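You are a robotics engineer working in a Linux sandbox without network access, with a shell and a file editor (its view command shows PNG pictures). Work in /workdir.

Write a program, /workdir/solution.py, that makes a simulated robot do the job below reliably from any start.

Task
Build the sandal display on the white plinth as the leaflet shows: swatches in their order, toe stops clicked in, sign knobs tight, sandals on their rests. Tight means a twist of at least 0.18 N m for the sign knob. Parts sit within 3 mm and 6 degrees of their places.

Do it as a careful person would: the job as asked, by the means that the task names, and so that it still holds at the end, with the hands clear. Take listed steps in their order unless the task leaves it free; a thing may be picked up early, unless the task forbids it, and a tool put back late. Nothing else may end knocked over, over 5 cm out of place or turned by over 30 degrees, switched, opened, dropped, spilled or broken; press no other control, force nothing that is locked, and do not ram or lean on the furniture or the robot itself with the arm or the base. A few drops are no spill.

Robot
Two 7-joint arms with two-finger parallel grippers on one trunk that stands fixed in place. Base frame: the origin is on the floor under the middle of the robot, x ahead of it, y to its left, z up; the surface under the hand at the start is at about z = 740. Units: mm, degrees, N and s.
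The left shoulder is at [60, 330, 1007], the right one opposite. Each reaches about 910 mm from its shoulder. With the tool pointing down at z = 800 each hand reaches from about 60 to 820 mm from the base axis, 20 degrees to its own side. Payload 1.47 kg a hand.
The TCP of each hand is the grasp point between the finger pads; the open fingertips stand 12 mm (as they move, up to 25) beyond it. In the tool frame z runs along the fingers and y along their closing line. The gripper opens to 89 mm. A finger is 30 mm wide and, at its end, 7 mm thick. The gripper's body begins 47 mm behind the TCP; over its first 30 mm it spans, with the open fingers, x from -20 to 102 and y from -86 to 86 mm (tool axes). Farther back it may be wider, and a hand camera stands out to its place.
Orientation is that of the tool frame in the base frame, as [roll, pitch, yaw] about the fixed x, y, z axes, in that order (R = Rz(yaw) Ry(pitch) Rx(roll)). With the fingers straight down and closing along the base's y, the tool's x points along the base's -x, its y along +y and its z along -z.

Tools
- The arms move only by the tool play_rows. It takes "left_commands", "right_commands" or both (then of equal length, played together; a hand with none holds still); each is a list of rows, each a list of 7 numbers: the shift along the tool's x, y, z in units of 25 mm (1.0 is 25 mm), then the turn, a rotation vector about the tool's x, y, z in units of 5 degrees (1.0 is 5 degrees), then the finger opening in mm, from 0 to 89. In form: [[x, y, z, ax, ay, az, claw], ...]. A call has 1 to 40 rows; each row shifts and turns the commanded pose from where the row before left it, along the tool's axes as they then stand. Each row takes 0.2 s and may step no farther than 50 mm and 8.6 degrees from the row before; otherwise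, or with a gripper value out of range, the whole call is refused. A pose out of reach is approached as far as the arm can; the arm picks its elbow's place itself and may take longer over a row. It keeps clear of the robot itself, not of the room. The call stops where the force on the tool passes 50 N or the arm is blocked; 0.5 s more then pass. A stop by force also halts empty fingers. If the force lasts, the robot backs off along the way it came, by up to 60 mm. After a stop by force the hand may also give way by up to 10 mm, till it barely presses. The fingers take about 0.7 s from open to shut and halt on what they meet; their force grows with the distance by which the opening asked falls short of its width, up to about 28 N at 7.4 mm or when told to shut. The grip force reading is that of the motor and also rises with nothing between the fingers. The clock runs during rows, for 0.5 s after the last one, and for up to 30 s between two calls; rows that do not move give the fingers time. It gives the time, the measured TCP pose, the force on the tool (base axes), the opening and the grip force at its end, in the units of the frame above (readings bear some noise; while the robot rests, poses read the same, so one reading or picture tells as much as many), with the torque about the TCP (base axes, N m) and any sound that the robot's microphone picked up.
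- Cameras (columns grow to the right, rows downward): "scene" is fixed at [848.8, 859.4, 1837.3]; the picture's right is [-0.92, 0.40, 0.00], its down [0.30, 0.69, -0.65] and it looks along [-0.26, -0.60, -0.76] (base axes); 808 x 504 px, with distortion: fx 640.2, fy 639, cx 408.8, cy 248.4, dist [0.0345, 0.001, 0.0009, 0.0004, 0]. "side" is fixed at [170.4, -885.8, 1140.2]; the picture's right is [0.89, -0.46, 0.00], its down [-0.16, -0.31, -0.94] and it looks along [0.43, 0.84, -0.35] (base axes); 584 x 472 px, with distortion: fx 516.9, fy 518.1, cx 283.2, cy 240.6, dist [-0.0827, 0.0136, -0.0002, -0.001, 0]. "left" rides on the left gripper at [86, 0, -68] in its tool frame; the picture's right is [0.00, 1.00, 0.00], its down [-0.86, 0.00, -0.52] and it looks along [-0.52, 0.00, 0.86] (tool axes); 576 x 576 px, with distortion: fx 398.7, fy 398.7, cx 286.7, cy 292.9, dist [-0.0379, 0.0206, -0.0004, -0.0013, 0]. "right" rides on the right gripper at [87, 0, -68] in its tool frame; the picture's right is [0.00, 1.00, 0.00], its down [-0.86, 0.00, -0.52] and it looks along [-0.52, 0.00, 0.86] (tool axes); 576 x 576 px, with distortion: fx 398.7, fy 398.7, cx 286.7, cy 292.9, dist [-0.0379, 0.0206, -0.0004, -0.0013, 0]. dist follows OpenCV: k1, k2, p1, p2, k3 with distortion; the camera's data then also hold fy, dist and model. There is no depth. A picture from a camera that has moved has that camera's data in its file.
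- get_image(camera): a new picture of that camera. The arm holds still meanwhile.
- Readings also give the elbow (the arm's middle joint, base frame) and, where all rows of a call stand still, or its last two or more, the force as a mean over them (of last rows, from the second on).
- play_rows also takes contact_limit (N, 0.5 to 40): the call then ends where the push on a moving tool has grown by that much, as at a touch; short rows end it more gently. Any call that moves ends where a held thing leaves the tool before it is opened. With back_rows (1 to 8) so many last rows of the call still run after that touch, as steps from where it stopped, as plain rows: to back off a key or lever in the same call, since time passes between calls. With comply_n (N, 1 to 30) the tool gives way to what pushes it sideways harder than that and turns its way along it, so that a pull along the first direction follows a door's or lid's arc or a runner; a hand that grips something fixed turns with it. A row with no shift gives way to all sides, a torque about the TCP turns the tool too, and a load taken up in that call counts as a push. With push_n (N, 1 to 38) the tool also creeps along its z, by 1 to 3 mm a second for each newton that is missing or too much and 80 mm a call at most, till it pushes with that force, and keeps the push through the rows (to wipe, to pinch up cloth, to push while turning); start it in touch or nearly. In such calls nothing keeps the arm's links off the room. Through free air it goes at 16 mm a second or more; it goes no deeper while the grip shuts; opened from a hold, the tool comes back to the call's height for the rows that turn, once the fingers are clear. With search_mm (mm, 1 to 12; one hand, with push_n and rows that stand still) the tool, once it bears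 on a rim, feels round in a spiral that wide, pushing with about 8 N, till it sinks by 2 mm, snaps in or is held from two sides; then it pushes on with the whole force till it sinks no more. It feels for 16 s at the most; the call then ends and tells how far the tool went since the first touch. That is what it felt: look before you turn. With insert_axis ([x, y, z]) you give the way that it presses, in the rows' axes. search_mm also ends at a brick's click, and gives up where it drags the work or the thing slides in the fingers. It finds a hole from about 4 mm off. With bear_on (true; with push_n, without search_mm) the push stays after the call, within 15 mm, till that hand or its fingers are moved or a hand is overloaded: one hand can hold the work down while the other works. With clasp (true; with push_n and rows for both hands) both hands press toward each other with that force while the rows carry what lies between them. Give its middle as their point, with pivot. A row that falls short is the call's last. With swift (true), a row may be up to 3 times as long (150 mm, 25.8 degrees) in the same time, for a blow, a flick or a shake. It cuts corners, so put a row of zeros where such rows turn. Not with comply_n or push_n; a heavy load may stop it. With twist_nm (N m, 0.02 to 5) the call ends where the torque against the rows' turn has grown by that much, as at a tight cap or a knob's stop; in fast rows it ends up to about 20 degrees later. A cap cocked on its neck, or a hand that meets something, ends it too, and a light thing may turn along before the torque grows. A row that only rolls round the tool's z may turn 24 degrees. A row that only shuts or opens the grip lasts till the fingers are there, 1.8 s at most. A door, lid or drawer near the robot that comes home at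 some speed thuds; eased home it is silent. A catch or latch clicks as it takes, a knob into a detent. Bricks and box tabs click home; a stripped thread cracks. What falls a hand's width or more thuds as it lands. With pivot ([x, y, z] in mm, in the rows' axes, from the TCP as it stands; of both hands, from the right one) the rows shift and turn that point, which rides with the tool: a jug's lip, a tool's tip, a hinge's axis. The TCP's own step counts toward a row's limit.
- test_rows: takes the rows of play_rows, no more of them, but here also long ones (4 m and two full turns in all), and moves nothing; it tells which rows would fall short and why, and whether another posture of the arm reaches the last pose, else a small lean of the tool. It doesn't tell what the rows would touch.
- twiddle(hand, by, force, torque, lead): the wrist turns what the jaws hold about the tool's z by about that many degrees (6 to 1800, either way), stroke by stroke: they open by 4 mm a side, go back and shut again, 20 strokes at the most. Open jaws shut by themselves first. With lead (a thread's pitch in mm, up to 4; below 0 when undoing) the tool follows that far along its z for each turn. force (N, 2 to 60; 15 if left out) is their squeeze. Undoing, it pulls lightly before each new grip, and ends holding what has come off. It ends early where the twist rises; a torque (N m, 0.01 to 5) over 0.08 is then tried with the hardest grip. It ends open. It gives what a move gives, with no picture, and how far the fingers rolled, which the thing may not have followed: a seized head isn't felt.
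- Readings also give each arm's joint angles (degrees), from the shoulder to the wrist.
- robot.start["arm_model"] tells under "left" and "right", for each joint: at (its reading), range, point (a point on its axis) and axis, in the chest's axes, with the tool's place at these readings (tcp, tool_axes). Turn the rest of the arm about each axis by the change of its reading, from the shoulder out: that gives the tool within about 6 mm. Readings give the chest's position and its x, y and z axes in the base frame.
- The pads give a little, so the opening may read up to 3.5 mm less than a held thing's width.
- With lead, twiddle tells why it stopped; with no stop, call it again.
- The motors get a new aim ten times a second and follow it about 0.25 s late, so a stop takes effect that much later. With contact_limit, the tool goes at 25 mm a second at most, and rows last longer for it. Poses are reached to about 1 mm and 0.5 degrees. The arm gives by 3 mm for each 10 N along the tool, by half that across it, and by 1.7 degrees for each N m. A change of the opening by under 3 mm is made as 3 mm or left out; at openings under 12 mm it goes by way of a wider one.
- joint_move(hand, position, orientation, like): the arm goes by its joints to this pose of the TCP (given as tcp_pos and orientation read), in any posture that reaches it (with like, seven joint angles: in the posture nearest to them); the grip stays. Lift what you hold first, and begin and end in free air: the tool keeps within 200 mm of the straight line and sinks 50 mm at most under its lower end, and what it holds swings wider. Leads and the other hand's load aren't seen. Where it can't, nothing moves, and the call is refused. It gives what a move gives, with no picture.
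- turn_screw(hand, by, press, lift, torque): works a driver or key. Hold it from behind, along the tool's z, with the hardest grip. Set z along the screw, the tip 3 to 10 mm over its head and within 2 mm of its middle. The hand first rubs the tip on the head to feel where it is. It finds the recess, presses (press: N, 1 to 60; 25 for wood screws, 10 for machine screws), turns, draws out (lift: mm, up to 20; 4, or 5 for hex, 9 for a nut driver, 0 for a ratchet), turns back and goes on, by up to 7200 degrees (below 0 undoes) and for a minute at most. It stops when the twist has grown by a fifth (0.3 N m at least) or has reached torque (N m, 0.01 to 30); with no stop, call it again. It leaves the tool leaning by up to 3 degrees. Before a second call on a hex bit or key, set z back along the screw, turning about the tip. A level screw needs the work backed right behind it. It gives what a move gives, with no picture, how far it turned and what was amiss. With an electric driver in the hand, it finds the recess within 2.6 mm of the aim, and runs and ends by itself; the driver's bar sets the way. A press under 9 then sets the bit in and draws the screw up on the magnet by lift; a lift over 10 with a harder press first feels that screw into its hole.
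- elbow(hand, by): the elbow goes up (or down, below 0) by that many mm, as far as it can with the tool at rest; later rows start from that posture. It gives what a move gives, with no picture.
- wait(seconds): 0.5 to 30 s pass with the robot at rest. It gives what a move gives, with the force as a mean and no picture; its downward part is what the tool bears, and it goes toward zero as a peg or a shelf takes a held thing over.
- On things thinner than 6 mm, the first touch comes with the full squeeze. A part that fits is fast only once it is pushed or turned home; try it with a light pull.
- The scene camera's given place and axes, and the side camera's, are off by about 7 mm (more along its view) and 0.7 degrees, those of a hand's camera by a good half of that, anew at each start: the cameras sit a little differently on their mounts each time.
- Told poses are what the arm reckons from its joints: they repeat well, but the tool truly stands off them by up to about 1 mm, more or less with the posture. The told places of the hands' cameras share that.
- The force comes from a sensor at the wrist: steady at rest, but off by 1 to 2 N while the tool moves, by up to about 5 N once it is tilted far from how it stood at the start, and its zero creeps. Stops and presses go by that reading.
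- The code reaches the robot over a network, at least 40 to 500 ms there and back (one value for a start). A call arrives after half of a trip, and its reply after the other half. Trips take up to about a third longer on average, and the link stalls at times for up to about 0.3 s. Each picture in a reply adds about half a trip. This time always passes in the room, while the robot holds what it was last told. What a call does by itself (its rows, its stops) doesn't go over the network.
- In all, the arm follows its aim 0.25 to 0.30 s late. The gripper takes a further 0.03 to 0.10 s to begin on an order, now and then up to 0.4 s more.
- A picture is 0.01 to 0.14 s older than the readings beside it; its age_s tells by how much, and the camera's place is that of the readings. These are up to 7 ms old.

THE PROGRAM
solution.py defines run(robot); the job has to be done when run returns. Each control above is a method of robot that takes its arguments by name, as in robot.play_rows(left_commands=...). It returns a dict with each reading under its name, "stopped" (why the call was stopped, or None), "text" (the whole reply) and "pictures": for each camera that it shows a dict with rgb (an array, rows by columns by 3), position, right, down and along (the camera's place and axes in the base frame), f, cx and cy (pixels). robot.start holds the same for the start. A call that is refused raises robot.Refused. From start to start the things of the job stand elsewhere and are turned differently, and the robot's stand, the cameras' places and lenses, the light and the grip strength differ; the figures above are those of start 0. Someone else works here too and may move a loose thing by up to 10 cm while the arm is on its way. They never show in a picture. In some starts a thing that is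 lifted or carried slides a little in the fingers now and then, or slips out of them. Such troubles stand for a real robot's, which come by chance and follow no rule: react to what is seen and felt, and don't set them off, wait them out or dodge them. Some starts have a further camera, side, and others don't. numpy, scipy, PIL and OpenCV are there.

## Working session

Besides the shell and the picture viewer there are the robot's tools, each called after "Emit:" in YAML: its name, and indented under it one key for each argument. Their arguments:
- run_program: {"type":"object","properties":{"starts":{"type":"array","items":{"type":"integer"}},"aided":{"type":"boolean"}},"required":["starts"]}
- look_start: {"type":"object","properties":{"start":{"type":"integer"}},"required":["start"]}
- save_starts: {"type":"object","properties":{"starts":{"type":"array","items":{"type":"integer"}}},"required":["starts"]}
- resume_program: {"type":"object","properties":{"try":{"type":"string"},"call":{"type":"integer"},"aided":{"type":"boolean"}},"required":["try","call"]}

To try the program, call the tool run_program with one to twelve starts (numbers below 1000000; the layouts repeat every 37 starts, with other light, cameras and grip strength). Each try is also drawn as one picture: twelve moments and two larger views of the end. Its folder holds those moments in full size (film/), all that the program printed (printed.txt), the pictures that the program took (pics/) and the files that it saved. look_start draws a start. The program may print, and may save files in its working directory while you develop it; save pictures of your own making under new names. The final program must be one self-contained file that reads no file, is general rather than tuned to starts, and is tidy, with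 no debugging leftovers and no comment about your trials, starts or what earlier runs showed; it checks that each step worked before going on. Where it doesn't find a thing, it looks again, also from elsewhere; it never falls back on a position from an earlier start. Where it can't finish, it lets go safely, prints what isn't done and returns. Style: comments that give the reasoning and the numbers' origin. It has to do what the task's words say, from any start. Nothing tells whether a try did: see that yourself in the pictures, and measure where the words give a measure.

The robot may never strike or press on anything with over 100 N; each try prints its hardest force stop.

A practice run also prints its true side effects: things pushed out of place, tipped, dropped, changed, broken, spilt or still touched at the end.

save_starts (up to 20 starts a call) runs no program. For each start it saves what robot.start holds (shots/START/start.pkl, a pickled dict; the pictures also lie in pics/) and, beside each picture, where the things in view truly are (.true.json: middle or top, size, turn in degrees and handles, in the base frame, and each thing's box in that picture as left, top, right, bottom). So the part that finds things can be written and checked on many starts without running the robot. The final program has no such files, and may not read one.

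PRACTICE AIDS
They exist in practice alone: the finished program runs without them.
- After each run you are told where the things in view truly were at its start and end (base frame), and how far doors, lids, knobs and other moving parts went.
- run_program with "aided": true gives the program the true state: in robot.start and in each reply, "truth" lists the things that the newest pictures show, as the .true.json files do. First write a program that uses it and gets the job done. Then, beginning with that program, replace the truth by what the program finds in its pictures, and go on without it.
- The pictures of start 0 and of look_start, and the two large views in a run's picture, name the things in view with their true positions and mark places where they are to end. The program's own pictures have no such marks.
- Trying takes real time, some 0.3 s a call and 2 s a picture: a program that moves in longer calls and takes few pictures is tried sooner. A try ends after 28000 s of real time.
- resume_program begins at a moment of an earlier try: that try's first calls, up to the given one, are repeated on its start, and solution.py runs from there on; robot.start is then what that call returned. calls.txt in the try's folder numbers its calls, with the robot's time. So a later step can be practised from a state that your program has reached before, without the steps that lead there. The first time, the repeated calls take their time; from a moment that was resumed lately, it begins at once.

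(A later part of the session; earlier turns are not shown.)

```bash
cd /workdir; cat src/f_parts.py
```

```text
# ----------------------------------------------------------------------------------------------
# The parts: how each can lie, how it can be gripped, and how it is found.
# ----------------------------------------------------------------------------------------------


class Grip:
    """A tool pose in a part's frame, the width between the pads, and a cost in seconds.

    A rough grip does not hold the part square, so it serves only to fetch it to a better place."""

    def __init__(self, tool, width, cost, rough=False):
        self.tool, self.width, self.cost, self.rough = tool, width, cost, rough


def grips(width, patch, tips, angles, frame=np.eye(4), cost=0.0):
    """Grips that close along a frame's y on a patch, given by its half width along x and its range along z.

    tips are the x and the z that the middle of the fingertips' edge may have. At angle 0 the
    fingers come down the frame's z. Only what lies 2 mm inside the pads' rim counts as held."""
    x, z = np.meshgrid(np.linspace(-patch[0], patch[0], 9), np.linspace(*patch[1], 25))
    points, out = np.c_[x.ravel(), np.zeros(x.size), z.ravel()], []
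    for turn, x, z in itertools.product(angles, *tips):
        axes = tool_axes(0, turn)
        across, _, along = ((points - (x, 0, z)) @ axes).T
        share = np.mean((np.abs(across) < 13) & (along < -2) & (along > -36))
        if share > 0.11:
            tool = frame @ pose((x, 0, z) - fingertip(width) * axes[:, 2], axes)
            out.append(Grip(tool, width, cost + 0.08 * abs(turn) + 0.15 * abs(x) + 3 * max(0.45 / share - 1, 0) ** 2))
    return out


def both_ways(width, patch, tips, angles, frame, cost=0.0):
    """The same grips with the camera on either side."""
    return [grip for turn in (0, 180) for grip in grips(width, patch, tips, angles, frame @ pose(R=spin(Z * turn)), cost)]


def clear_grips(holds, shape):
    """Those of some equally wide grips to which the hand can come without running into the part itself."""
    tools, hand = np.array([grip.tool for grip in holds]), hand_boxes(holds[0].width + 6)
    gaps = np.min([clearance(moved(hand, backed(tools, mm)), shape.boxes) for mm in (0, 20)], axis=0)
    return [grip for grip, gap in zip(holds, gaps) if gap > 0.5]


def flipped(shape, turn):
    """The motion that turns a part about the middle of its main box."""
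    return turned(np.eye(4), spin(turn), shape.boxes[0, 0])


class Part:
    def __init__(self, name, shape, colour, holds, lies, turns=1, doubles=(), proof=0.38):
        """lies are the turns that lay it down from upright. It is alike in so many turns about
        its z (24 stands for a round part), and nearly alike when turned into one of its doubles.
        It counts as seen where the pictures bear out the share proof of its edges."""
        self.name, self.shape, self.colour, self.turns, self.proof = name, shape, colour, turns, proof
        self.grips = [grip for width in {grip.width for grip in holds}
                      for grip in clear_grips([grip for grip in holds if grip.width == width], shape)]
        self.lies = [spin(turn) for turn in lies]
        self.doubles = [flipped(shape, turn) for turn in doubles]
        self.stands = shape.size.max() < 60 and shape.size.min() > 19      # by itself, on a flat top
        self.straight = shape.boxes[0, 1].max() > 25                       # has long, straight edges
        self.play = (1.5, 1.5, 0.1, 0.1, 0.1, 1)       # how far it may be shifted and turned in its seat
        self.pose = None
        self.sure = False                      # whether it has been seen there from close by
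        self.lost_at = None                    # where to begin a search
        self.seats = []                        # poses that it may have slid back into when it fell

    def boxes(self):
        return moved(self.shape.boxes, self.pose)

    def middle(self):
        return apply(self.pose, self.shape.middle)

    def alike(self):
        return pose(R=spin(np.arange(self.turns)[:, None] * Z * 360 / self.turns))

    def miss(self, target):
        """How far it is from a pose: mm at its middle, and degrees."""
        off = np.linalg.norm(self.middle() - apply(target, self.shape.middle))
        if self.turns == 24:
            return off, angle(self.pose[:3, 2], target[:3, 2])
        return off, np.linalg.norm(spin_of((inverse(self.pose) @ target @ self.alike())[:, :3, :3]), axis=1).min()

    def tilt(self):
        return angle(self.pose[:3, 2], Z)

    def lose(self, at, seats=()):
        self.pose, self.sure, self.lost_at, self.seats = None, False, at, list(seats)

    def evidence(self, T, views, obstacles):
        """Pixels of edge that speak for a pose, less those that are missing.

        Each view is fitted by itself, so that the cameras' own small errors do not count."""
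        total = 0.0
        for view in views:
            own = fit(self.shape, T, [view], obstacles, (2, 2, 2, 4, 4, 4), (4, 3, 2, 2))[0]
            match = Match(self.shape, own, view, grown(obstacles, -0.8), 2)
            total += match.support(width=0.7) - 0.35 * match.length.sum()
            if self.name == 'sign':
                total += 500 * lettering(own, view, obstacles)
        return total


def lettering(T, view, obstacles):
    """Correlation of the sign's face with the ink of its words, which both faces bear alike."""
    ink = np.array(list('16545627844326645652002863237524736857620155563773353666459636664694496443795862'), float)
    face = np.sign(apply(inverse(T), view.eye)[0])
    y, z = np.meshgrid(np.linspace(-98.75, 98.75, len(ink)) * face, np.arange(20, 37, 2))
    points = apply(T, np.stack([np.full(y.shape, 7 * face), y, z], -1))
    shown = view.shows(points[4], obstacles)
    if shown.sum() < 40 or abs(unit(view.eye - points[4, 40]) @ T[:3, 0]) < 0.3:
        return 0.0
    return np.corrcoef(view.sample(view.picture(), view.project(points))[..., 0].mean(0)[shown], ink[shown])[0, 1]


UP, OVER = (0, 0, 0), (0, 180, 0)
ACROSS = pose(R=spin(Z * 90))
SLANTS = (0, 10, -10, 20, -20, 30, -30, 38, -38, 45, -45, 55, -55)
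ALL_ROUND = SLANTS + (180,) + tuple(sign * turn for turn in (5, 15, 70, 90, 102, 112, 125, 135, 145) for sign in (1, -1))
OFF_CENTRE = (0, 6, -6, 10.5, -10.5)


def rolled(diameter, top):
    """Rough grips for a round part so close to a pole that the hand must lean past it sideways.

    The lower fingertip meets its side 8 mm up, clear of the floor, and the other pad its upper rim."""
    holds = []
    for roll, lean, x in itertools.product((10, -10, 15, -15, 20, -20), (0, 5, -5, 10, -10, 20, -20), OFF_CENTRE):
        axes = tool_axes(0, lean, roll)
        lower = axes[:, 1] * -np.sign(axes[2, 1])
        width = diameter * abs(lower[1]) - (top - 8) * lower[2]
        tips = (x, np.sign(lower[1]) * diameter / 2, 8) - lower * width / 2
        holds.append(Grip(pose(tips - fingertip(width) * axes[:, 2], axes), round(2 * width) / 2,
                          10 + 0.3 * abs(roll) + 0.15 * abs(x), rough=True))
    return holds


def end_to_end(height):
    """Grips on the two ends of a round part that lies on its side; they serve to fetch it nearer."""
    return grips(height, (5, (-5, 5)), ((0, 8, -8), (-9, -5)), (0,), pose((0, 0, height / 2), spin(X * 90)), 6)


def swatch(colour):
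    side = (0, (1.3, 19.5))
    holds = grips(26, side, (OFF_CENTRE, (6, 10, 12.7, 14.5)), ALL_ROUND) + rolled(26, 19.5) + end_to_end(24)
    return Part(f'{colour} swatch', swatch_shape(colour), colour, holds, [UP, (0, 27, 0), (0, 90, 0)], 24, [OVER])


def holder():
    patch, tips = (12, (0, 26)), (OFF_CENTRE, (6, 10.5, 13, 17))
    holds = grips(24, patch, tips, ALL_ROUND, ACROSS) + grips(50, patch, tips, ALL_ROUND, cost=1.5)
    holds += [grip for turn in (0, 180) for grip in both_ways(
        26, (13, (-12, 12)), ((0,), (-8, -3)), SLANTS[:9], pose((0, 0, 13), spin(Z * turn) @ spin(Y * 90)) @ ACROSS, 6)]
    return Part('ticket holder', holder_shape(), 'black', holds, [UP, (0, 90, 0), (90, 0, 0)], 2,
                [(0, 90, 0), (0, 180, 0), (0, 270, 0)])


def ticket():
    holds = both_ways(2, (13, (28, 42)), ((0,), (26,)), SLANTS[:7], ACROSS)
    return Part('ticket', ticket_shape(), 'yellow', holds, [(0, 90, 0)])


def from_the_floor(width, patch, heights, angles):
    """Grips for a bar that lies on its side: the fingertips' lower corner stops 2 mm short of the floor."""
    return [grip for turn, side in itertools.product(angles, (1, -1)) for grip in grips(
        width, patch, ((side * (width / 2 - 2 - 15 * abs(np.cos(np.radians(turn)))),), heights), (side * turn,))]


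def crosswise(width, heights):
    return [grip for z in heights for grip in from_the_floor(width, (width / 2, (z - 10, z + 10)), (z,), (90, 78, 102))]


def post(name, height):
    patch = (8, (height - 20, height))
    holds = grips(16, patch, ((0, 5, -5), (height - 20, height - 14)), SLANTS)
    holds += from_the_floor(16, patch, (height - 20, height - 14), (45, 55, 65, 72))
    return Part(name, post_shape(height), None, holds + crosswise(16, (5, height / 2, height - 5)), [(0, 90, 0)], 4, [OVER])


def rest(name):
    """It is taken across its plate; on its side by the plate's faces, and on its back by the boss."""
    holds = [grip for x, cost in ((7, 0), (-20, 2), (30, 2), (-55, 8), (62, 8)) for grip in both_ways(
        54, (13, (-8, 0)), ((0,), (-11,)), SLANTS[:9], pose((x, 0, rest_top(x))), cost)]
    for x, roll in itertools.product((-80, -40, 40, 75), (90, -90)):
        frame = pose((x, 0, rest_top(x) - 4), spin(Y * -REST_SLOPE) @ spin(X * roll))
        holds += both_ways(8, (13, (10, 27)), ((0,), (6,)), SLANTS[:7], frame, 12)
    for frame in (pose(R=spin(OVER)), pose(R=spin(OVER)) @ ACROSS):
        holds += both_ways(31, (13, (-14, 0)), ((0,), (-12,)), SLANTS[:7], frame, 12)
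    return Part(name, rest_shape(), 'brown', holds, [(0, -1, 0), (0, 20, 0), (90, 0, 0), (-90, 0, 0), (0, 189, 0)])


def stop(name):
    """Where it lies close to something, it is fetched by whatever the pads get of it at any angle."""
    side = (0, (0, 20))
    holds = grips(12.7, side, ((0, 3, -3, 6, -6), (7, 11, 13)), SLANTS)
    holds += from_the_floor(12.7, side, (0, 2, 4, 6, 9, 14, 17), (38, 45, 55, 65, 78, 90))
    for turn in (30, -30, 60, -60, 90):
        frame = pose((0, 0, 8.3), spin(Y * 90) @ spin(Z * turn))
        width = round(np.ptp(apply(inverse(frame), stop_shape().vertices)[:, 1]), 1) + 1
        holds += [Grip(grip.tool, width, grip.cost, rough=True)
                  for grip in both_ways(width, (6, (-3, 3)), ((0, 7, -7), (-4.4,)), (0,), frame, 12)]
    return Part(name, stop_shape(), 'brass', holds, [(0, 90, 0)], 24, [OVER], proof=0.46)


def pole(name):
    holds = [grip for z, cost in ((110, 0), (85, 2), (60, 6)) for grip in grips(
        12, (6, (z, z + 20)), ((0, 3, -3, 6, -6), (z,)), SLANTS[5:] + (65, -65), cost=cost)]
    holds += [grip for z in (110, 85) for grip in from_the_floor(12, (6, (z + 4, z + 20)), (z,), (45, 55, 65))]
    return Part(name, pole_shape(), None, holds + crosswise(12, (10, 40, 70, 100, 124)), [(0, 90, 0)], 4, [OVER])


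def sign():
    """It is taken by its faces, or by its long edges where it lies flat."""
    holds = []
    for y in (0, 25, -25, 50, -50, 75, -75):
        holds += grips(14, (13, (34, 56)), ((0,), (32, 38, 44)), SLANTS + (50, -50, 62, -62), pose((0, y, 0)) @ ACROSS,
                       (y / 30) ** 2)
        holds += both_ways(56, (13, (-7, 7)), ((0,), (-4, 0)), SLANTS[:9], pose((0, y, 28), spin(Y * 90)) @ ACROSS,
                           15 + (y / 30) ** 2)
    return Part('sign', sign_shape(), 'teal', holds, [UP, (0, 90, 0)], 2, [OVER])


def knob(name):
    rim = (0, (6, 20))
    holds = grips(27, rim, (OFF_CENTRE, (6.5, 10, 13)), ALL_ROUND) + rolled(27, 20) + end_to_end(20)
    return Part(name, knob_shape(), 'black', holds, [UP, (0, 45, 0), (0, 90, 0), OVER], 24, proof=0.27)


def sandal(name, side):
    holds = both_ways(51, (13, (0, 14)), ((0,), (3, 7)), SLANTS[:9], sandal_waist(side))
    return Part(name, sandal_shape(side), 'tan', holds, [UP])


def guesses(part, views, kit, area, count, heights):
    """Resting poses, at these heights over the table, whose footprints cover the part's colour in the views."""
    cell = 3.0
    x, y = np.meshgrid(np.arange(*area[0], cell), np.arange(*area[1], cell), indexing='ij')
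    floor, found = floor_height(x, y), []
    compact = part.shape.size.max() < 60
    for lie, height in itertools.product(part.lies, heights):
        body = (corners(part.shape.boxes).reshape(-1, 3) - part.shape.middle) @ lie.T
        points = apply(kit, np.stack([x, y, floor + height - body[:, 2].min()], -1))
        votes, seen = np.zeros(x.shape, np.float32), np.full(x.shape, 0.3, np.float32)
        for view in views:
            shown = view.shows(points.reshape(-1, 3)).reshape(x.shape)
            votes += view.sample(view.colour(part.colour), view.project(points)) * shown
            seen += shown
        votes /= seen
        for yaw in range(0, 360 // part.turns if abs(lie[2, 2]) > 0.999 else 360, 45 if compact else 10):
            reach = int(np.linalg.norm(body[:, :2], axis=1).max() / cell) + 5
            outline = (body @ spin(Z * yaw).T)[:, 1::-1] / cell + reach
            inside = np.zeros((2 * reach + 1,) * 2, np.uint8)
            cv2.fillConvexPoly(inside, cv2.convexHull(outline.round().astype(np.int32)), 1)
            around = cv2.dilate(inside, np.ones((7, 7))) - inside
            kernel = inside / inside.sum() - 0.6 * around / around.sum()
            score = cv2.filter2D(votes, -1, kernel, borderType=cv2.BORDER_CONSTANT)
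            for _ in range(count):
                i, j = np.unravel_index(score.argmax(), score.shape)
                found.append((score[i, j], pose(points[i, j], kit[:3, :3] @ spin(Z * yaw) @ lie) @ pose(-part.shape.middle)))
                score[np.hypot(x - x[i, j], y - y[i, j]) < 28] = 0
    found.sort(key=lambda entry: -entry[0])
    return [T for score, T in found[:(250 if compact else 14) * count] if score > max(0.1, 0.35 * found[0][0])]


def straight_edges(views, colour, shortest, longest):
    """The two ends of each straight edge in space that at least three of the views agree on."""
    finder, rays, found = cv2.createLineSegmentDetector(), [], [np.zeros((0, 2, 3))]
    for view in views:
        images = [view.rgb[..., 0], view.rgb[..., 2]] + ([view.colour(colour) * 90] if colour else [])
        ends = [finder.detect(image.astype(np.uint8))[0] for image in images]
        ends = np.vstack([lines for lines in ends if lines is not None]).reshape(-1, 2, 2)
        ends = ends[(np.linalg.norm(ends[:, 0] - ends[:, 1], axis=1) > 18)
                    & (view.sample(view.news, np.linspace(ends[:, 0], ends[:, 1], 9)).mean(0) > 0.5)]
        rays.append(view.rays(ends).reshape(-1, 2, 3))

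    def overlap(ends, view, segments):
        """How much of each edge and each segment coincide along the segment, as the view has them."""
        toward = unit(ends - view.eye) - segments[:, None, 0]
        along = segments[:, 1] - segments[:, 0]
        low, high = np.moveaxis(np.sort((toward * along[:, None]).sum(-1) / (along ** 2).sum(1)[:, None], axis=-1), -1, 0)
        return (np.minimum(high, 1) - np.maximum(low, 0)) / (np.maximum(high, 1) - np.minimum(low, 0))

    planes = [unit(np.cross(ends[:, 0], ends[:, 1])) for ends in rays]
    for a, b in itertools.combinations(range(len(views)), 2):
        depth = ((views[b].eye - views[a].eye) @ planes[b].T)[:, None] / np.einsum('nek,mk->nme', rays[a], planes[b])
        ends = views[a].eye + depth[..., None] * rays[a][:, None]
        length = np.linalg.norm(ends[..., 0, :] - ends[..., 1, :], axis=-1)
        ends = ends[(length > shortest) & (length < longest) & (depth.min(-1) > 60) & (depth.max(-1) < 800)
                    & (np.abs(planes[a] @ planes[b].T) < 0.99) & (overlap(ends, views[b], rays[b]) > 0.45)]
        agreed = np.zeros(len(ends), bool)
        for c in set(range(len(views))) - {a, b}:
            off = np.abs(unit(ends - views[c].eye) @ planes[c].T).max(1) * views[c].focal[0]
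            agreed |= ((off < 6) & (overlap(ends[:, None], views[c], rays[c]) > 0.25)).any(1)
        found.append(ends[agreed])
    return np.vstack(found)


def poses_on_edges(part, views, kit, area):
    """Poses, however tilted, that lay a long edge of the part's main box on a straight edge in the views."""
    middle, half, *axes = part.shape.boxes[0]
    frame = pose(middle, np.roll(axes, 2 - half.argmax(), axis=0).T)           # its z runs along the long edges
    across, length = np.roll(half, 2 - half.argmax())[:2], 2 * half.max()
    edges = straight_edges(views, part.colour, 0.35 * length, 1.15 * length)
    x, y, z = apply(inverse(kit), edges.mean(1)).T
    edges = edges[(x > area[0][0]) & (x < area[0][1]) & (y > area[1][0]) & (y < area[1][1]) & (z < 200)]
    along = np.vstack([edges[:, 1] - edges[:, 0], edges[:, 0] - edges[:, 1]])
    level = unit(np.cross(Z, along) + 1e-6 * Y)
    lines = pose(np.tile(edges.mean(1), (2, 1)), np.stack([np.cross(level, unit(along)), level, unit(along)], -1))
    spare = np.maximum(length - np.linalg.norm(along, axis=1), 0)[:, None] / 2 * Z
    return np.concatenate([lines @ pose(R=spin(Z * roll)) @ pose((*(across * corner), 0) + end * spare) @ inverse(frame)
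                           for roll in range(0, 360 // part.turns, 30) for end in (1, -1)
                           for corner in itertools.product((1, -1), repeat=2)])


def poses_on_end(kit, area):
    """A bar that drops foot first may stay standing anywhere."""
    x, y, yaw = np.mgrid[area[0][0]:area[0][1]:4, area[1][0]:area[1][1]:4, 0:90:30].reshape(3, -1)
    return kit @ pose(np.c_[x, y, floor_height(x, y)], spin(yaw[:, None] * Z))


def likeliest(part, poses, views, obstacles):
    """Of many poses, a few distinct ones whose edges run most like the pictures' edges there."""
    shape, score = part.shape, np.zeros(len(poses))
    points, steps = (values[shape.sharp][::max(1, shape.sharp.sum() // 70)] for values in (shape.points, shape.steps))
    for view in views:
        blue = np.log(view.picture()[..., 2] + 20)
        gx, gy = cv2.Sobel(blue, -1, 1, 0), cv2.Sobel(blue, -1, 0, 1)
        # Directions at twice their angle, so that an edge counts alike whichever side is the brighter.
        grain = np.dstack([gy * gy - gx * gx, -2 * gx * gy]) / (np.hypot(gx, gy) + 0.3)[..., None] ** 2
        grain = cv2.GaussianBlur(grain, (0, 0), 2) * (view.news * view.open)[..., None]
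        grain[[0, -1]] = grain[:, [0, -1]] = 0
        for at in range(0, len(poses), 3000):
            some = poses[at:at + 3000]
            here, ahead, inner = (view.project(p @ np.swapaxes(some[:, :3, :3], 1, 2) + some[:, None, :3, 3])
                                  for p in (points, points + steps, 0.7 * points + 0.3 * shape.middle))
            u, v = np.moveaxis(unit(ahead - here), -1, 0)
            score[at:at + 3000] += (view.sample(grain, here) * np.dstack([u * u - v * v, 2 * u * v])).sum(2).mean(1)
            if part.colour:
                score[at:at + 3000] += 0.5 * view.sample(view.colour(part.colour), inner).mean(1)
    poses, kept = poses[np.argsort(-score)[:6000]], []
    poses = poses[clearance(moved(grown(shape.boxes, -4), poses), obstacles, 1) > 0]
    while len(poses) and len(kept) < 45:
        kept.append(poses[0])
        apart = (poses - poses[0])[:, :3] @ np.c_[shape.vertices, np.ones(len(shape.vertices))].T
        poses = poses[np.abs(apart).max((1, 2)) > 7]
    return kept


def sightings(part, views, kit, obstacles, area, count, fallen=False):
    """Distinct places where the part may be, as (share of its edges found, pose), the best first.

    A fallen part may lean on anything, or sit in a seat again; that search needs discounted views."""
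    def fitted(T, reaches):
        point = apply(T, part.shape.middle)
        near = sorted((view for view in views if view.shows(point[None])[0]),
                      key=lambda view: np.linalg.norm(view.eye - point))[:4]
        if not near:
            return 0.0, T
        scale = max(1.0, 350 / np.linalg.norm(near[0].eye - point))
        T, share, length = fit(part.shape, T, near, obstacles, ANY_POSE if fallen else (20, 20, 3, 12, 12, 20),
                               (scale * reaches[0],) + reaches)
        # Little of an outline proves little, and nothing stands in the table or hangs in the air.
        low = apply(inverse(kit) @ T, part.shape.vertices)
        over = (low[:, 2] - floor_height(low[:, 0], low[:, 1])).min()
        share *= min(1.0, length / 200) * ramp(over, -12, -3) * (1.0 if fallen else ramp(over, 45, 25))
        if fallen:
            share *= ramp(clearance(moved(part.shape.boxes, T)[None], obstacles)[0], 14, 6)
            share *= ramp(np.mean([view.shows(apply(T, part.shape.points)).mean() for view in near]), 0.3, 0.7)
        return share, T

    def distinct(entries, each):
        kept = []
        for share, T in sorted(entries, key=lambda entry: -entry[0]):
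            point = apply(T, part.shape.middle)
            if share > 0.15 and sum(np.linalg.norm(apply(other, part.shape.middle) - point) < 15 for _, other in kept) < each:
                kept.append((share, T))
        return kept

    poses = guesses(part, views, kit, area, count, (0, 18, 36) if fallen else (0,)) if part.colour else []
    if fallen:
        poses += part.seats
        if part.straight:
            poses += likeliest(part, poses_on_edges(part, views, kit, area), views, obstacles)
        if part.straight and not part.colour:
            poses += likeliest(part, poses_on_end(kit, area), views, obstacles)[:15]
    rough = distinct([fitted(T, (7, 3)) for T in poses], 4)
    return distinct([fitted(T, (3, 2, 2)) for _, T in rough[:6 * count]], 1)
```

```bash
cd /workdir; cat src/j_builder.py src/z_run.py
```

```text
# ----------------------------------------------------------------------------------------------
# Building: the leaflet's steps, with the two-handed press of a toe stop and the turning of a knob.
# ----------------------------------------------------------------------------------------------

SIDES = {1: 'left', -1: 'right'}
POST_HEIGHT = {1: 55.0, -1: 85.0}      # the leaflet has the short post on the left
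SLOT_DEPTH = 11.0
SIGN_Z, ROD_TOP = 134.5, 205.0         # on the poles' shoulders
KNOB_Z, THREAD = 190.5, 6.0            # a knob's foot when tight, and how far it is screwed down (pitch 1 mm)
SAG = pose((-0.6, 0, 1.3), spin(Y * -5))       # a rest hangs toe down by the play of its tenon
SANDAL_X = 3.5
STOP_PROUD = 0.6                       # a toe stop's shoulder over the rest before it clicks
TIGHT = 0.24                           # N m: the 0.18 asked for, and the torque reading's scatter twice over


class Builder(Porter):
    def __init__(self, robot):
        super().__init__(robot)
        self.swatches = {colour: swatch(colour) for colour in PRINTED}
        self.holder, self.ticket, self.sign = holder(), ticket(), sign()
        self.posts = {1: post('short post', POST_HEIGHT[1]), -1: post('long post', POST_HEIGHT[-1])}
        self.rests, self.stops, self.poles, self.knobs = (
            {side: make(f'{word} {name}') for side, word in SIDES.items()}
            for make, name in ((rest, 'shoe rest'), (stop, 'toe stop'), (pole, 'sign pole'), (knob, 'sign knob')))
        self.sandals = {side: sandal(f'{word} sandal', side) for side, word in SIDES.items()}
        groups = (self.swatches, self.posts, self.rests, self.stops, self.poles, self.knobs, self.sandals)
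        self.parts = [self.holder, self.ticket, self.sign] + [part for group in groups for part in group.values()]
        self.order = []

    def steps(self):
        """The leaflet's steps in their order, as words and what does them."""
        steps = [('finding the plinth and the parts, and reading the leaflet', self.take_stock)]
        steps += [(f'swatch {k + 1} of 5', functools.partial(self.set_swatch, k)) for k in range(len(WELLS))]
        steps += [('ticket holder', self.set_holder), ('ticket', self.set_ticket)]
        for words, work in (('post', self.set_post), ('shoe rest', self.set_rest), ('toe stop', self.set_stop),
                            ('sign pole', self.set_pole), ('sign', None), ('sign knob', self.set_knob),
                            ('sandal', self.set_sandal)):
            steps += [(f'{word} {words}', functools.partial(work, side)) for side, word in SIDES.items()] if work else [
                (words, self.set_sign)]
        return steps

    def take_stock(self):
        views = self.find_kit()
        # These come standing in their racks; each is looked at before it is gripped.
        racked = [(self.ticket, pose((-144.5, 406, -13), spin(Y * 4)))]
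        for side in SIDES:
            racked += [(self.posts[side], pose((20, side * RACK_Y, -14))), (self.poles[side], pose((75, side * RACK_Y, -14))),
                       (self.stops[side], pose((-35, side * RACK_Y, 6))),
                       (self.rests[side], pose((-9.9, side * PEG_Y, -3), spin(Y * -3.5)))]
        for part, T in racked:
            part.pose, part.sure = self.kit @ T, True
        for group in ([*self.sandals.values(), self.sign],
                      [part for part in self.swatches.values() if part.colour != 'black'],
                      [self.holder, self.swatches['black'], *self.knobs.values()]):
            self.spot(group, views)
        leftward = [0 if part.pose is None else part.pose[1, 3] - self.kit[1, 3] for part in self.knobs.values()]
        if leftward[0] < leftward[1]:
            self.knobs[1].pose, self.knobs[-1].pose = self.knobs[-1].pose, self.knobs[1].pose
        self.unseen = self.unseen[:0]
        self.order = self.read_leaflet()

    def on_plinth(self, part, x, y, z, depth, **options):
        return Place(self.kit @ pose((x, y, z)) @ part.alike(), depth, **options)

    def set_swatch(self, k):
        part = self.swatches[self.order[k]]
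        self.bring(part, self.on_plinth(part, *WELLS[k], -SEAT_DEPTH, SEAT_DEPTH))

    def set_holder(self):
        self.bring(self.holder, self.on_plinth(self.holder, *RECESS, -SEAT_DEPTH, SEAT_DEPTH, fine=True))

    def set_ticket(self):
        """It keeps its print toward the robot, as it has in its stand.

        The slot's play would let it lean by 7 degrees. Put against one rim with a slight lean that
        way, it has its foot on the same side and stays within half of that."""
        leaning = pose((0, 0, 26 - SLOT_DEPTH), spin(Y * 2))
        self.holder.pose = max(self.holder.pose @ self.holder.alike(), key=lambda T: T[:3, 0] @ self.kit[:3, 0])
        self.bring(self.ticket, Place(leaning[None], SLOT_DEPTH, self.holder, settles=pose(R=spin(Y * -2)), nudge=0.8 * X))

    def set_post(self, side):
        self.bring(self.posts[side], self.on_plinth(self.posts[side], 0, side * POST_Y, 0, 22.5))

    def rest_place(self, side):
        return self.on_plinth(self.rests[side], 0, side * POST_Y, POST_HEIGHT[side], 18, settles=SAG)

    def set_rest(self, side):
        self.rests[side].play = (1.5, 1.5, 0.3, 1, 0.7, 5)
        self.bring(self.rests[side], self.rest_place(side))

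    def set_stop(self, side):
        part, base, snaps = self.stops[side], self.rests[side], self.link.snaps
        # Of the pin's 7.8 mm, 4.5 are put in; that keeps it up, and it drops the rest of its way by itself.
        loose = Place(pose(TOE_HOLE + Z * 3.3) @ part.alike(), 4.5, base, wobbly=True, yields=True, lean=15,
                      settles=pose(Z * (STOP_PROUD - 3.3)))
        for _ in range(3):
            self.bring(part, loose)
            if self.link.snaps == snaps:
                self.click(part, base, self.rest_place(side).goals()[0])
            if self.link.snaps > snaps:
                self.square(base, self.rest_place(side))
                part.pose = base.pose @ pose(TOE_HOLE)
                return
            part.sure = False
        raise Trouble(f'the {part.name} does not click in')

    def fingertip_poses(self, arm, point, normal, leans, obstacles):
        """Poses in which the shut fingers touch a point of a face with their lowest edge, the easiest first."""
        rolls, leans = np.reshape(np.meshgrid(np.arange(-165, 166, 15), leans), (2, -1))
        axes = tool_axes(arm.bearing(point) + rolls, leans)
        tips = oblong(15, 7, fingertip(0)) @ np.swapaxes(axes, 1, 2)
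        heights = tips @ normal
        touching = heights < heights.min(1, keepdims=True) + 2
        contact = (tips * touching[..., None]).sum(1) / touching.sum(1, keepdims=True)
        tools = pose(point - contact + normal * (contact @ normal - heights.min(1))[:, None], axes)
        gaps, strain = np.transpose([arm.room(shifted(tools, Z * up), hand_boxes(0), obstacles) for up in (8, APPROACH)], (1, 0, 2))
        cost = np.where(gaps.min(0) > 4, 10 * strain.max(0) + 0.1 * np.abs(leans) + np.abs(rolls) / 60, np.inf)
        return [(cost[k], tools[k]) for k in np.argsort(cost) if np.isfinite(cost[k])]

    def pressing_poses(self, stop_top, heel, normal, without):
        """Which arm presses and which holds down, and their poses: the easiest pairs that keep clear of each other."""
        pairs, around = [], self.surroundings(without)
        for presser in self.arms:
            helper = self.other(presser)
            for cost, tool in self.fingertip_poses(presser, stop_top, Z, (0,), around)[:10]:
                taken = grown(np.vstack([presser.body(shifted(tool, Z * up), hand_boxes(0)) for up in (0, 30)]), 20)
                for more, other in self.fingertip_poses(helper, heel, normal, (0, 15, 25, 35, -15, -25), np.vstack([around, taken]))[:2]:
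                    pairs.append((cost + more, presser, tool, helper, other))
        return [pair[1:] for pair in sorted(pairs, key=lambda pair: pair[0])]

    def click(self, part, base, level):
        """Press a toe stop home. The toe hangs free, so the other hand holds the heel down meanwhile."""
        level = pose(level[:3, 3], spin(Z * yaw_of(base.pose)))
        top, heel = apply(level, [TOE_HOLE + Z * (STOP_HEIGHT + STOP_PROUD), (90, 0, rest_top(90))])
        normal = level[:3, :3] @ spin(Y * -REST_SLOPE) @ Z
        for presser, tool, helper, other in self.pressing_poses(top, heel, normal, [part, base])[:8]:
            try:
                self.use(presser)
                self.go(presser, shifted(tool, Z * 30), 0.0)
                self.go(helper, shifted(other, Z * 30), 0.0)
                break
            except Trouble as trouble:
                log('  click poses', trouble)  #DEV
        else:
            raise Trouble(f'the hands find no room to press the {part.name} in')
        hands, homes = (presser, helper), [shifted(tool, Z * 1.5), other]
        helper.straight_to(other, mm=2.5)
        helper.settle(other)
        presser.straight_to(homes[0], mm=6, contact_limit=TOUCH)
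        presser.settle(pose((*tool[:2, 3], presser.tool()[2, 3]), tool[:3, :3]))
        zeros, aimed, snaps = [arm.read('contact_force')[2] for arm in hands], np.zeros((2, 3)), self.link.snaps

        def both(shifts, count):
            rows = {f'{arm.name}_commands': arm.shift_rows(by, np.linalg.norm(by) / count * 1.001)[:count] + arm.still(2)
                    for arm, by in zip(hands, shifts)}
            return self.link.call('play_rows', **rows)['stopped']

        # Each arm gives by about 0.6 mm for each newton, and sideways too. The steps make up for
        # that, so that the rest stays level. The robot would break off at 50 N.
        for _ in range(24):
            forces = [arm.read('contact_force')[2] - zero for arm, zero in zip(hands, zeros)]
            if self.link.snaps > snaps or forces[0] > 39:
                log('  press', np.round(forces, 1), [(arm.tool() - home)[:3, 3] for arm, home in zip(hands, homes)], self.link.snaps - snaps, presser.width())  #DEV
                break
            shifts = 0.7 * np.array([(home - arm.tool())[:3, 3] for arm, home in zip(hands, homes)])
            shifts[0, 2] = -2.5
            shifts[1, 2] = np.clip(shifts[1, 2] - 2.0 * (forces[0] > 1.5), -4, 1) * (forces[1] < 42)
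            aimed += shifts
            if both(shifts, 2):
                aimed[:] = 0
                break
        both(-aimed + [Z * 4, Z * 0.01], 8)
        presser.straight_to(shifted(tool, Z * 30))
        helper.shift(Z * 14, mm=2)
        helper.straight_to(shifted(other, Z * 30))
        self.park(helper)

    def square(self, part, place):
        """Turn a rest straight on its post, if need be, by shutting the fingers on it."""
        for _ in range(3):
            points = apply(part.pose, [(-130, 0, 5), (0, 0, 26), (90, 0, 42)])
            arm = self.use(self.nearer(part.middle()))
            if not self.confirm(part, self.look(arm, points, 290, from_new_side([], 0), [part]), part.play):
                raise Trouble(f'the {part.name} is no longer on its post')
            askew = wrap(yaw_of(part.pose) - yaw_of(self.kit))
            log('askew', askew, truth_error(part))  #DEV
            if abs(askew) < 1.2:
                return
            seen, part.pose = part.pose, place.goals()[0] @ place.settles
            errand = self.plan(part, Place(part.pose[None]))
            if not errand:
                part.pose = seen
                break
            tool = part.pose @ errand.grip.tool
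            errand.arm.follow(errand.way, errand.opening)
            errand.arm.straight_to(tool, mm=6, contact_limit=6)
            errand.arm.settle(tool)
            errand.arm.grip(0)
            errand.arm.grip(errand.opening)
            self.withdraw(errand.arm)
        if not place.has(part):
            raise Trouble(f'the {part.name} stays askew')

    def set_pole(self, side):
        self.check_plinth()
        self.bring(self.poles[side], self.on_plinth(self.poles[side], POLE_X, side * POLE_Y, 0, 27, wobbly=True))

    def set_sign(self):
        self.sign.play = (1.5, 1.5, 0.2, 0.2, 1, 0.7)
        self.bring(self.sign, self.on_plinth(self.sign, POLE_X, 0, SIGN_Z, ROD_TOP - SIGN_Z, wobbly=True))

    def set_knob(self, side):
        part = self.knobs[side]
        end = np.sign(self.sign.pose[:3, 1] @ self.kit[:3, 1]) * side * POLE_Y
        loose = pose((0, end, KNOB_Z + THREAD - SIGN_Z)) @ part.alike()
        self.bring(part, Place(loose, ROD_TOP - KNOB_Z - THREAD, self.sign, wobbly=True, fine=True))
        self.tighten(part)

    def stroke_for(self, part):
        """An arm over a knob, and the stroke that it has: the tool's pose at its start, and its angle.

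        Where the knob is too far for an upright hand, the hand leans and circles round it."""
        foot, obstacles = part.pose[:3, 3], self.surroundings([part, self.sign])
        rolls = np.arange(160, -161, -8)
        for lean, arm in itertools.product((0, 10, 20, 30, 38), sorted(self.arms, key=lambda a: abs(a.shoulder[1] - foot[1]))):
            axes = tool_axes(arm.bearing(foot) + rolls, lean)
            tools = pose(foot + Z * (4.5 + 15 * np.sin(np.radians(lean))) - fingertip(27) * axes[..., 2], axes)
            posture = Posture(arm.shoulder, tools)
            free = arm.room(shifted(tools, Z * -THREAD), hand_boxes(27, 37), obstacles)[0] > 1.8
            free &= (posture.stretch < 632) & (np.abs(posture.roll) < 165)
            runs = [list(run) for good, run in itertools.groupby(range(len(rolls)), free.__getitem__) if good]
            run = max(runs, key=len, default=[])
            while len(run) > 11:
                way = self.way_to(self.use(arm), backed(tools[run[0]], APPROACH), 37.0)
                if way and arm.reaches(way + [Stance.near(tools[k], way[-1].heading + rolls[k] - rolls[run[0]]) for k in run[::3] + run[-1:]]):
                    arm.follow(way, 37.0)
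                    log('stroke', arm.name, lean, rolls[run[0]], rolls[run[-1]])  #DEV
                    return arm, tools[run[0]], float(rolls[run[0]] - rolls[run[-1]])
                run = run[2:-2]
        raise Trouble(f'no hand can turn the {part.name}')

    def tighten(self, part):
        """Screw a knob down, stroke by stroke, and then ease it on till the wrist feels it tight."""
        arm, start, stroke = self.stroke_for(part)
        before = part.pose
        if not self.confirm(part, self.snap(arm), (2, 2, 0.3, 0.2, 0.2, 1)):
            raise Trouble(f'the {part.name} is no longer on its rod')
        centre, start = part.pose[:3, 3], shifted(start, (part.pose - before)[:3, 3] * (1, 1, 0))

        def turn(degrees, per_row, still=1, **options):
            here, count = arm.tool(), max(1, int(np.ceil(abs(degrees) / per_row)))
            poses = np.array([turned(here, spin(Z * degrees * k / count), centre) for k in range(1, count + 1)])
            return arm.play(rows_through(here, poses, arm.opening) + arm.still(still), **options)

        def twist():
            return (arm.read('ft_torque') + np.cross(arm.tool()[:3, 3] - centre, arm.read('contact_force')) / 1000)[2]

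        def gone():
            return heading - arm.stance().heading

        arm.straight_to(start, mm=6, contact_limit=6)
        heading, total, felt = arm.stance().heading, 0.0, []

        def tight():
            """Two readings show it, or the pads have been slipping for a while at a lesser twist that will do."""
            return len(felt) > 1 and (np.mean(felt[-2:]) > TIGHT or np.sum(np.array(felt) > TIGHT - 0.04) > 14)

        while not tight() and total < 360 * (THREAD + 3):
            arm.settle(shifted(start, Z * -min(total / 360, THREAD)), 0.6)
            arm.play(arm.still(3))
            zero = twist()
            arm.grip(0)
            if not -4 < arm.width() - 27 < 2:
                break
            seated = bool(felt) or bool(turn(-stroke, ROW_DEGREES, twist_nm=0.1)['stopped'])
            log('  stroke', round(total), round(gone()), round(twist() - zero, 3), arm.read('contact_force'), (arm.tool() - start)[:3, 3], seated)  #DEV
            while seated and not tight() and gone() < stroke - 4:
                turn(-4, 4, still=3)
                felt.append(twist() - zero)
            log('  ease', round(gone()), np.round(np.array(felt) * 100).astype(int).tolist()) if seated else 0  #DEV
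            if np.max(felt, initial=0) < 0.08:
                felt = []                      # something else had stopped the stroke
            total += gone()
            arm.grip(37)
            if not tight():
                turn(gone(), 24, swift=True)
        arm.grip(37)
        self.withdraw(arm)
        part.pose = shifted(part.pose, Z * -THREAD)
        if not tight():
            raise Trouble(f'the {part.name} does not get tight')

    def set_sandal(self, side):
        """The leaflet's plan has the middle of the sandal over the post."""
        on_slope = pose((SANDAL_X, 0, rest_top(SANDAL_X)), spin(Y * -REST_SLOPE))
        self.bring(self.sandals[side], Place(on_slope[None], base=self.rests[side]))

    def clear_hands(self):
        for work in [self.recover] + [functools.partial(self.park, arm) for arm in self.arms]:
            try:
                work()
            except Trouble as trouble:
                print(f'While taking the hands away: {trouble}.')


def run(robot):
    builder = Builder(robot)
    steps = builder.steps()
    try:
        while steps:
            steps[0][1]()
            steps.pop(0)
    except Trouble as trouble:
        print(f'Stopped: {trouble}. Not done: {", ".join(words for words, _ in steps)}.')
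    else:
        print('The sandal display is built.')
    builder.clear_hands()
```

```bash
cd /workdir; sed -n 1,260p src/i_porter.py
```

```text
# ----------------------------------------------------------------------------------------------
# Carrying: choosing a grip that suits both ends of the way, picking up, and setting in.
# ----------------------------------------------------------------------------------------------

APPROACH = 45.0        # back along the fingers; from there the hand camera has the part in mid-picture
HOVER = 14.0           # between a carried part and the mouth of its seat
TOUCH = 3.5            # N; the force reading wavers by up to 2 N while the tool moves


class Place:
    """Where a part is to go: equally good poses, in the base frame or on another part, its base.

    It goes in along its z by depth. Where it is wobbly, rubbing round on the rim would shift the seat
    or swivel the part in the fingers; where it yields, not even a touch is felt. A fine fit is only
    tried from upright. Once in, the part is shifted by nudge, in its own axes; settles is how it sinks
    when it is let go, and lean how many degrees it may then be off (the task allows 6)."""

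    onward, in_air = 0.0, False

    def __init__(self, poses, depth=0.0, base=None, wobbly=False, yields=False, fine=False, nudge=None,
                 settles=np.eye(4), lean=5.5):
        self.poses, self.depth, self.base, self.wobbly, self.yields = poses, depth, base, wobbly, yields
        self.fine, self.nudge, self.settles, self.lean = fine, nudge, settles, lean

    def goals(self):
        return self.base.pose @ self.poses if self.base else self.poses

    def go_along(self, motion):
        if not self.base:
            self.poses = motion @ self.poses

    def has(self, part):
        """The task allows 3 mm. In a seat, all that counts is that the part is down in it."""
        goal = self.goals()[0] @ self.settles
        off, turn = part.miss(goal)
        proud = (part.middle() - apply(goal, part.shape.middle))[2]
        log('miss', part.name, round(off, 1), round(proud, 1), round(turn, 1), truth_error(part))  #DEV
        return off < (4.5 if self.depth else 2.8) and proud < np.clip(0.55 * self.depth, 2.5, 4) and turn < self.lean


class Stopover(Place):
    """Poses at which a part can be gripped anew: lying somewhere, or in mid-air by the other hand.

    onward is what the rest of the way then costs, for each arm that brings it, pose and grip."""

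    def __init__(self, poses, onward=0.0, in_air=False):
        super().__init__(poses)
        self.onward, self.in_air = onward, in_air


def stand_off(arm, tools, hand, obstacles):
    """For each tool pose, the shift to where it is approached from, and whether that is free.

    That is back along the fingers, or straight up where the arm cannot reach so far back."""
    back = -APPROACH * tools[:, :3, 2]
    back[np.isinf(Posture(arm.shoulder, shifted(tools, back)).strain())] = APPROACH * Z
    gaps, strain = arm.room(shifted(tools, back), hand, obstacles)
    return back, (gaps > 2.5) & np.isfinite(strain)


class Prices:
    """For each pose of a part and each of some grips: the tool's pose, heading and stand-off, how far
    the fingers can open there, and a cost in seconds. slacks are openings beyond the part, with costs."""

    def __init__(self, arm, holds, tools, slacks, obstacles):
        self.tools = tools
        widths, size = np.array([grip.width for grip in holds]), self.tools.shape[:2]
        posture = Posture(arm.shoulder, self.tools.reshape(-1, 4, 4))
        self.heading = arm.bearing(self.tools[..., :3, 3]) + posture.roll.reshape(size)
        self.cost, self.opening, self.back = np.full(size, np.inf), np.zeros(size), np.zeros(size + (3,))
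        strain = posture.strain().reshape(size)
        for width, (slack, extra) in itertools.product(set(widths), slacks):
            todo = np.isfinite(strain) & (self.tools[..., 2, 2] < 0.1) & (widths == width) & np.isinf(self.cost)
            gaps = np.zeros(size)
            gaps[todo] = arm.room(self.tools[todo], hand_boxes(width, width + slack), obstacles)[0]
            todo &= gaps > 1.8
            self.back[todo], free = stand_off(arm, self.tools[todo], hand_boxes(width + slack), obstacles)
            self.cost[todo] = np.where(free, (extra + 8 * strain + 2 * ramp(gaps, 6, 1.8))[todo], np.inf)
            self.opening[todo] = width + slack

    def like(self, i, k):
        """Which entries have the tool turned within 25 degrees of that entry's."""
        return np.einsum('...ij,ij', self.tools[..., :3, :3], self.tools[i, k, :3, :3]) > 1 + 2 * np.cos(np.radians(25))


class Errand:
    """One planned pick and place."""

    def __init__(self, arm, part, grip, opening, way, back, place, choice):
        self.arm, self.part, self.grip, self.opening, self.way, self.back = arm, part, grip, opening, way, back
        self.place, self.choice = place, choice


def way_in(goal, depth):
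    """The direction out of a seat; on a flat top that is simply up."""
    return goal[:3, 2] if depth else Z


def cheapest(costs, count):
    order = np.argsort(costs)[:count]
    return order[np.isfinite(costs[order])]


class Porter(Bench):
    def taking(self, part, poses, holds):
        """Each arm's prices for gripping the part at some poses."""
        tools = poses[:, None] @ np.array([grip.tool for grip in holds])
        obstacles = [self.surroundings([part])] + [grown(arm.own_boxes(), 10) for arm in self.arms if arm.part]
        return [Prices(arm, holds, tools, () if arm.part else ((16, 0), (8, 4), (5, 10)), np.vstack(obstacles)) for arm in self.arms]

    def giving(self, part, place):
        """Each arm's prices for setting the part in, and for each goal the shift to where it hovers first."""
        tools = place.goals()[:, None] @ np.array([grip.tool for grip in part.grips])
        above = np.array([way_in(goal, place.depth) for goal in place.goals()]) * (place.depth + HOVER)
        giving = [Prices(arm, part.grips, tools, ((10, 0),), self.surroundings([part])) for arm in self.arms]
        costs = [np.inf if grip.rough and not isinstance(place, Stopover) else grip.cost for grip in part.grips]
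        for arm, prices in zip(self.arms, giving):
            hovering = Posture(arm.shoulder, shifted(tools, above[:, None]).reshape(-1, 4, 4))
            prices.cost += 4 * hovering.strain().reshape(tools.shape[:2]) + costs
        return giving, above

    def plan(self, part, place, limit=np.inf):
        """The cheapest errand that brings a part to a place, or None."""
        starts = part.pose @ part.alike()
        taking, (giving, above) = self.taking(part, starts, part.grips), self.giving(part, place)
        # The hand turns by 40 degrees a second, and a change of arms takes a few seconds.
        total = np.array([(a.cost + np.abs(a.heading - arm.stance().heading) / 80 + 4 * self.parked(arm))[:, None]
                          + b.cost + np.abs(a.heading[:, None] - b.heading) / 40
                          for arm, a, b in zip(self.arms, taking, giving)]) + place.onward
        for attempt in range(16):
            side, i, j, k = np.unravel_index(total.argmin(), total.shape)
            if not total[side, i, j, k] < limit:
                return None
            arm, grip, opening = self.use(self.arms[side]), part.grips[k], taking[side].opening[i, k]
            if attempt == 8:
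                self.unwind(arm)
            pick, put, back = taking[side].tools[i, k], giving[side].tools[j, k], taking[side].back[i, k]
            tries = 200 if attempt > 2 else 0
            way = self.way_to(arm, shifted(pick, back), opening, tries)
            log('plan', part.name, arm.name, round(total[side, i, j, k], 1), 'grip', grip.width, grip.tool[:3, 3], round(angle(grip.tool[:3, 2], -Z)), 'open', opening, 'headings', round(taking[side].heading[i, k]), round(giving[side].heading[j, k]), 'way', bool(way))  #DEV
            if not way:
                total[side] += 6 * taking[side].like(i, k)[:, None]
                total[side, i, :, k] = np.inf
            elif self.can_carry(arm, part, grip, way, pick, put, above[j], tries):
                part.pose = starts[i]
                return Errand(arm, part, grip, opening, way, back, place, j)
            else:
                total[side] += 6 * giving[side].like(j, k)
                total[side, i, j, k] = np.inf
        return None

    def can_carry(self, arm, part, grip, way, pick, put, above, tries):
        obstacles = self.surroundings([part]) if self.other(arm).part else self.obstacles(arm, [part])
        hand = np.vstack([hand_boxes(grip.width), moved(part.shape.boxes, inverse(grip.tool))])
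        lift = self.lift_needed(arm, pick, hand, obstacles)
        passed = np.array([shifted(pick, (way[-1].p - pick[:3, 3]) / 2), shifted(put, above / 2), backed(put, APPROACH / 2)])
        if lift is None or arm.room(passed, hand_boxes(grip.width + 8), obstacles)[0].min() < 1.5:
            log('  no lift or passage', lift)  #DEV
            return False
        down = Stance.near(pick, way[-1].heading)
        for hover in arm.stances(shifted(put, above)):
            ends = down.at(down.p + Z * lift), hover, hand, hand, obstacles
            onward = arm.route(*ends) or arm.detour(*ends, tries)
            if onward and arm.reaches(way + [down] + onward + [hover.at(put[:3, 3])]):
                return True
        log('  no onward', bool(onward))  #DEV
        return False

    @staticmethod
    def lift_needed(arm, tool, hand, obstacles):
        """How far the hand must rise till its load is out of any hole and clear of its neighbours."""
        heights = np.arange(15, 140, 5.0)
        clear = arm.room(shifted(tool, heights[:, None] * Z), hand, obstacles)[0] >= 7
        return heights[clear.argmax()] if clear.any() else None

    def resting_poses(self, part, lie, goal):
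        """Poses at up to three free, flat spots on the way to the goal.

        A part that is laid on its side may be let go 5 mm early, which leaves room for the fingertips."""
        body = (corners(part.shape.boxes).reshape(-1, 3) - part.shape.middle) @ lie.T
        reach = np.linalg.norm(body[:, :2], axis=1).max()
        x, y = np.mgrid[-150:320:15, -450:451:15].reshape(2, -1)
        floor = floor_height(x, y)
        flat = np.all([floor_height(x + u, y + v) == floor for u, v, _ in oblong(reach + 8, reach + 8, 0)], axis=0)
        spots = self.kit @ pose(np.c_[x, y, floor][flat])
        hollows = moved(np.vstack([box((-140, 75), (108, 136), (0, 6)), box((-145, -119), (-140, -88), (0, 6))]), self.kit)
        room = clearance(moved(box((-reach, reach), (-reach, reach), (30, 110)), spots), self.surroundings([part]))
        room = np.minimum(room, clearance(moved(box((-reach, reach), (-reach, reach), (4, 30)), spots),
                                          np.vstack([self.surroundings([part])[3:], hollows])))
        points, ends = spots[:, :3, 3], (part.middle(), goal[:3, 3])
        far = np.max([np.linalg.norm(points - self.arms[int(end[1] < 0)].shoulder, axis=1) for end in ends], axis=0)
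        cost = np.maximum(far, 560) + 0.2 * sum(np.linalg.norm(points - end, axis=1) for end in ends) - 8 * room
        cost[(room < 10) | (np.linalg.norm(points - ends[0], axis=1) < 40)] = np.inf
        poses, turns = [], spin(np.arange(0, 360, 15)[:, None] * Z)
        while len(poses) < 3 and np.isfinite(cost).any():
            point = points[cost.argmin()]
            poses.append(pose(point + Z * (5 * (lie[2, 2] < 0.5) - body[:, 2].min()), turns @ lie) @ pose(-part.shape.middle))
            cost[np.linalg.norm(points - point, axis=1) < 70] = np.inf
        return np.reshape(poses, (-1, 4, 4))

    def last_grips(self, part, place, slant=0):
        """For each arm, the best 20 of the grips with at least that slant that can set the part in, and their costs."""
        slanted = np.array([angle(grip.tool[:3, 2], -Z) >= slant for grip in part.grips])
        costs = [np.where(slanted, prices.cost.min(0), np.inf) for prices in self.giving(part, place)[0]]
        return [([part.grips[k] for k in cheapest(cost, 20)], cost[cheapest(cost, 20)]) for cost in costs]

    def lying_stopover(self, part, place):
        """Where a bar, which does not stand by itself, can be laid so that it can be taken at a slant."""
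        poses = self.resting_poses(part, spin(Y * 90), place.goals()[0])
        poses = poses[:, None] @ pose(R=spin([UP, Z * 180]))
        onward = np.full(len(poses), np.inf)
        for side, (holds, costs) in enumerate(self.last_grips(part, place, 40)):
            if holds:
                prices = self.taking(part, shifted(poses, -5 * Z).reshape(-1, 4, 4), holds)[side]
                onward = np.minimum(onward, (prices.cost + costs).reshape(len(poses), -1).min(1))
        return Stopover(poses.reshape(-1, 4, 4), np.repeat(onward, 2)[:, None])

    def meeting(self, part, place):
        """Poses in mid-air, tried at random, in which the other hand can take the part as it needs it."""
        def strains(arm, tools):
            strain = Posture(arm.shoulder, tools.reshape(-1, 4, 4)).strain().reshape(tools.shape[:-2])
            return np.where(tools[..., 2, 2] < 0.05, 8 * strain + 2 * tools[..., 2, 2], np.inf)

        def sweep(grip, tool):
            """What the hand takes up as it comes to a grip or leaves it."""
            return np.vstack([moved(hand_boxes(grip.width, grip.width + 16), backed(tool, mm)) for mm in (0, APPROACH)])

        dice = np.random.default_rng(int(self.link.reading['t']))
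        points = dice.uniform((360, -160, self.kit[2, 3] + 170), (500, 160, self.kit[2, 3] + 300), (1500, 3))
        poses = pose(points, Rotation.random(len(points), dice).as_matrix()) @ pose(-part.shape.middle)
        firsts, lasts = self.taking(part, part.pose @ part.alike(), part.grips), self.last_grips(part, place)
        offers = []
        for side, giver in enumerate(self.arms):
            taker, (holds, costs) = self.other(giver), lasts[1 - side]
            takes = [(grip, turn @ grip.tool, cost) for turn in part.alike()[::max(1, part.turns // 4)]
                     for grip, cost in zip(holds, costs)]
            if not takes:
                continue
            hands = np.array([sweep(grip, tool) for grip, tool, _ in takes])
            tools = poses[:, None] @ np.array([tool for _, tool, _ in takes])
            onward = strains(taker, tools) + strains(taker, backed(tools, APPROACH)) + [cost for *_, cost in takes]
            for k in cheapest(firsts[side].cost.min(0) + [grip.cost for grip in part.grips], 30):
                grip = part.grips[k]
                apart = np.where(clearance(hands, sweep(grip, grip.tool)) > 16, onward, np.inf)
                for j in cheapest(apart.min(1) + strains(giver, poses @ grip.tool), 3):
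                    bodies = [arm.body(tool, HAND_BOXES) for arm, tool in (
                        (giver, poses[j] @ grip.tool), (taker, backed(tools[j, apart[j].argmin()], APPROACH / 2)))]
                    if clearance(bodies[0][None], bodies[1])[0] > 24:
                        offers.append((side, poses[j], k, apart[j].min()))
        onward = np.full((2, 1, len(offers), len(part.grips)), np.inf)
        for j, (side, _, k, cost) in enumerate(offers):
            onward[side, 0, j, k] = cost
        log('meeting offers', len(offers))  #DEV
        return Stopover(np.array([offer[1] for offer in offers]), onward, in_air=True)

    def next_errand(self, part, place, regripped):
        """Straight to the place if that is easy; else by way of a stopover, where it is gripped anew."""
        def choices():
```

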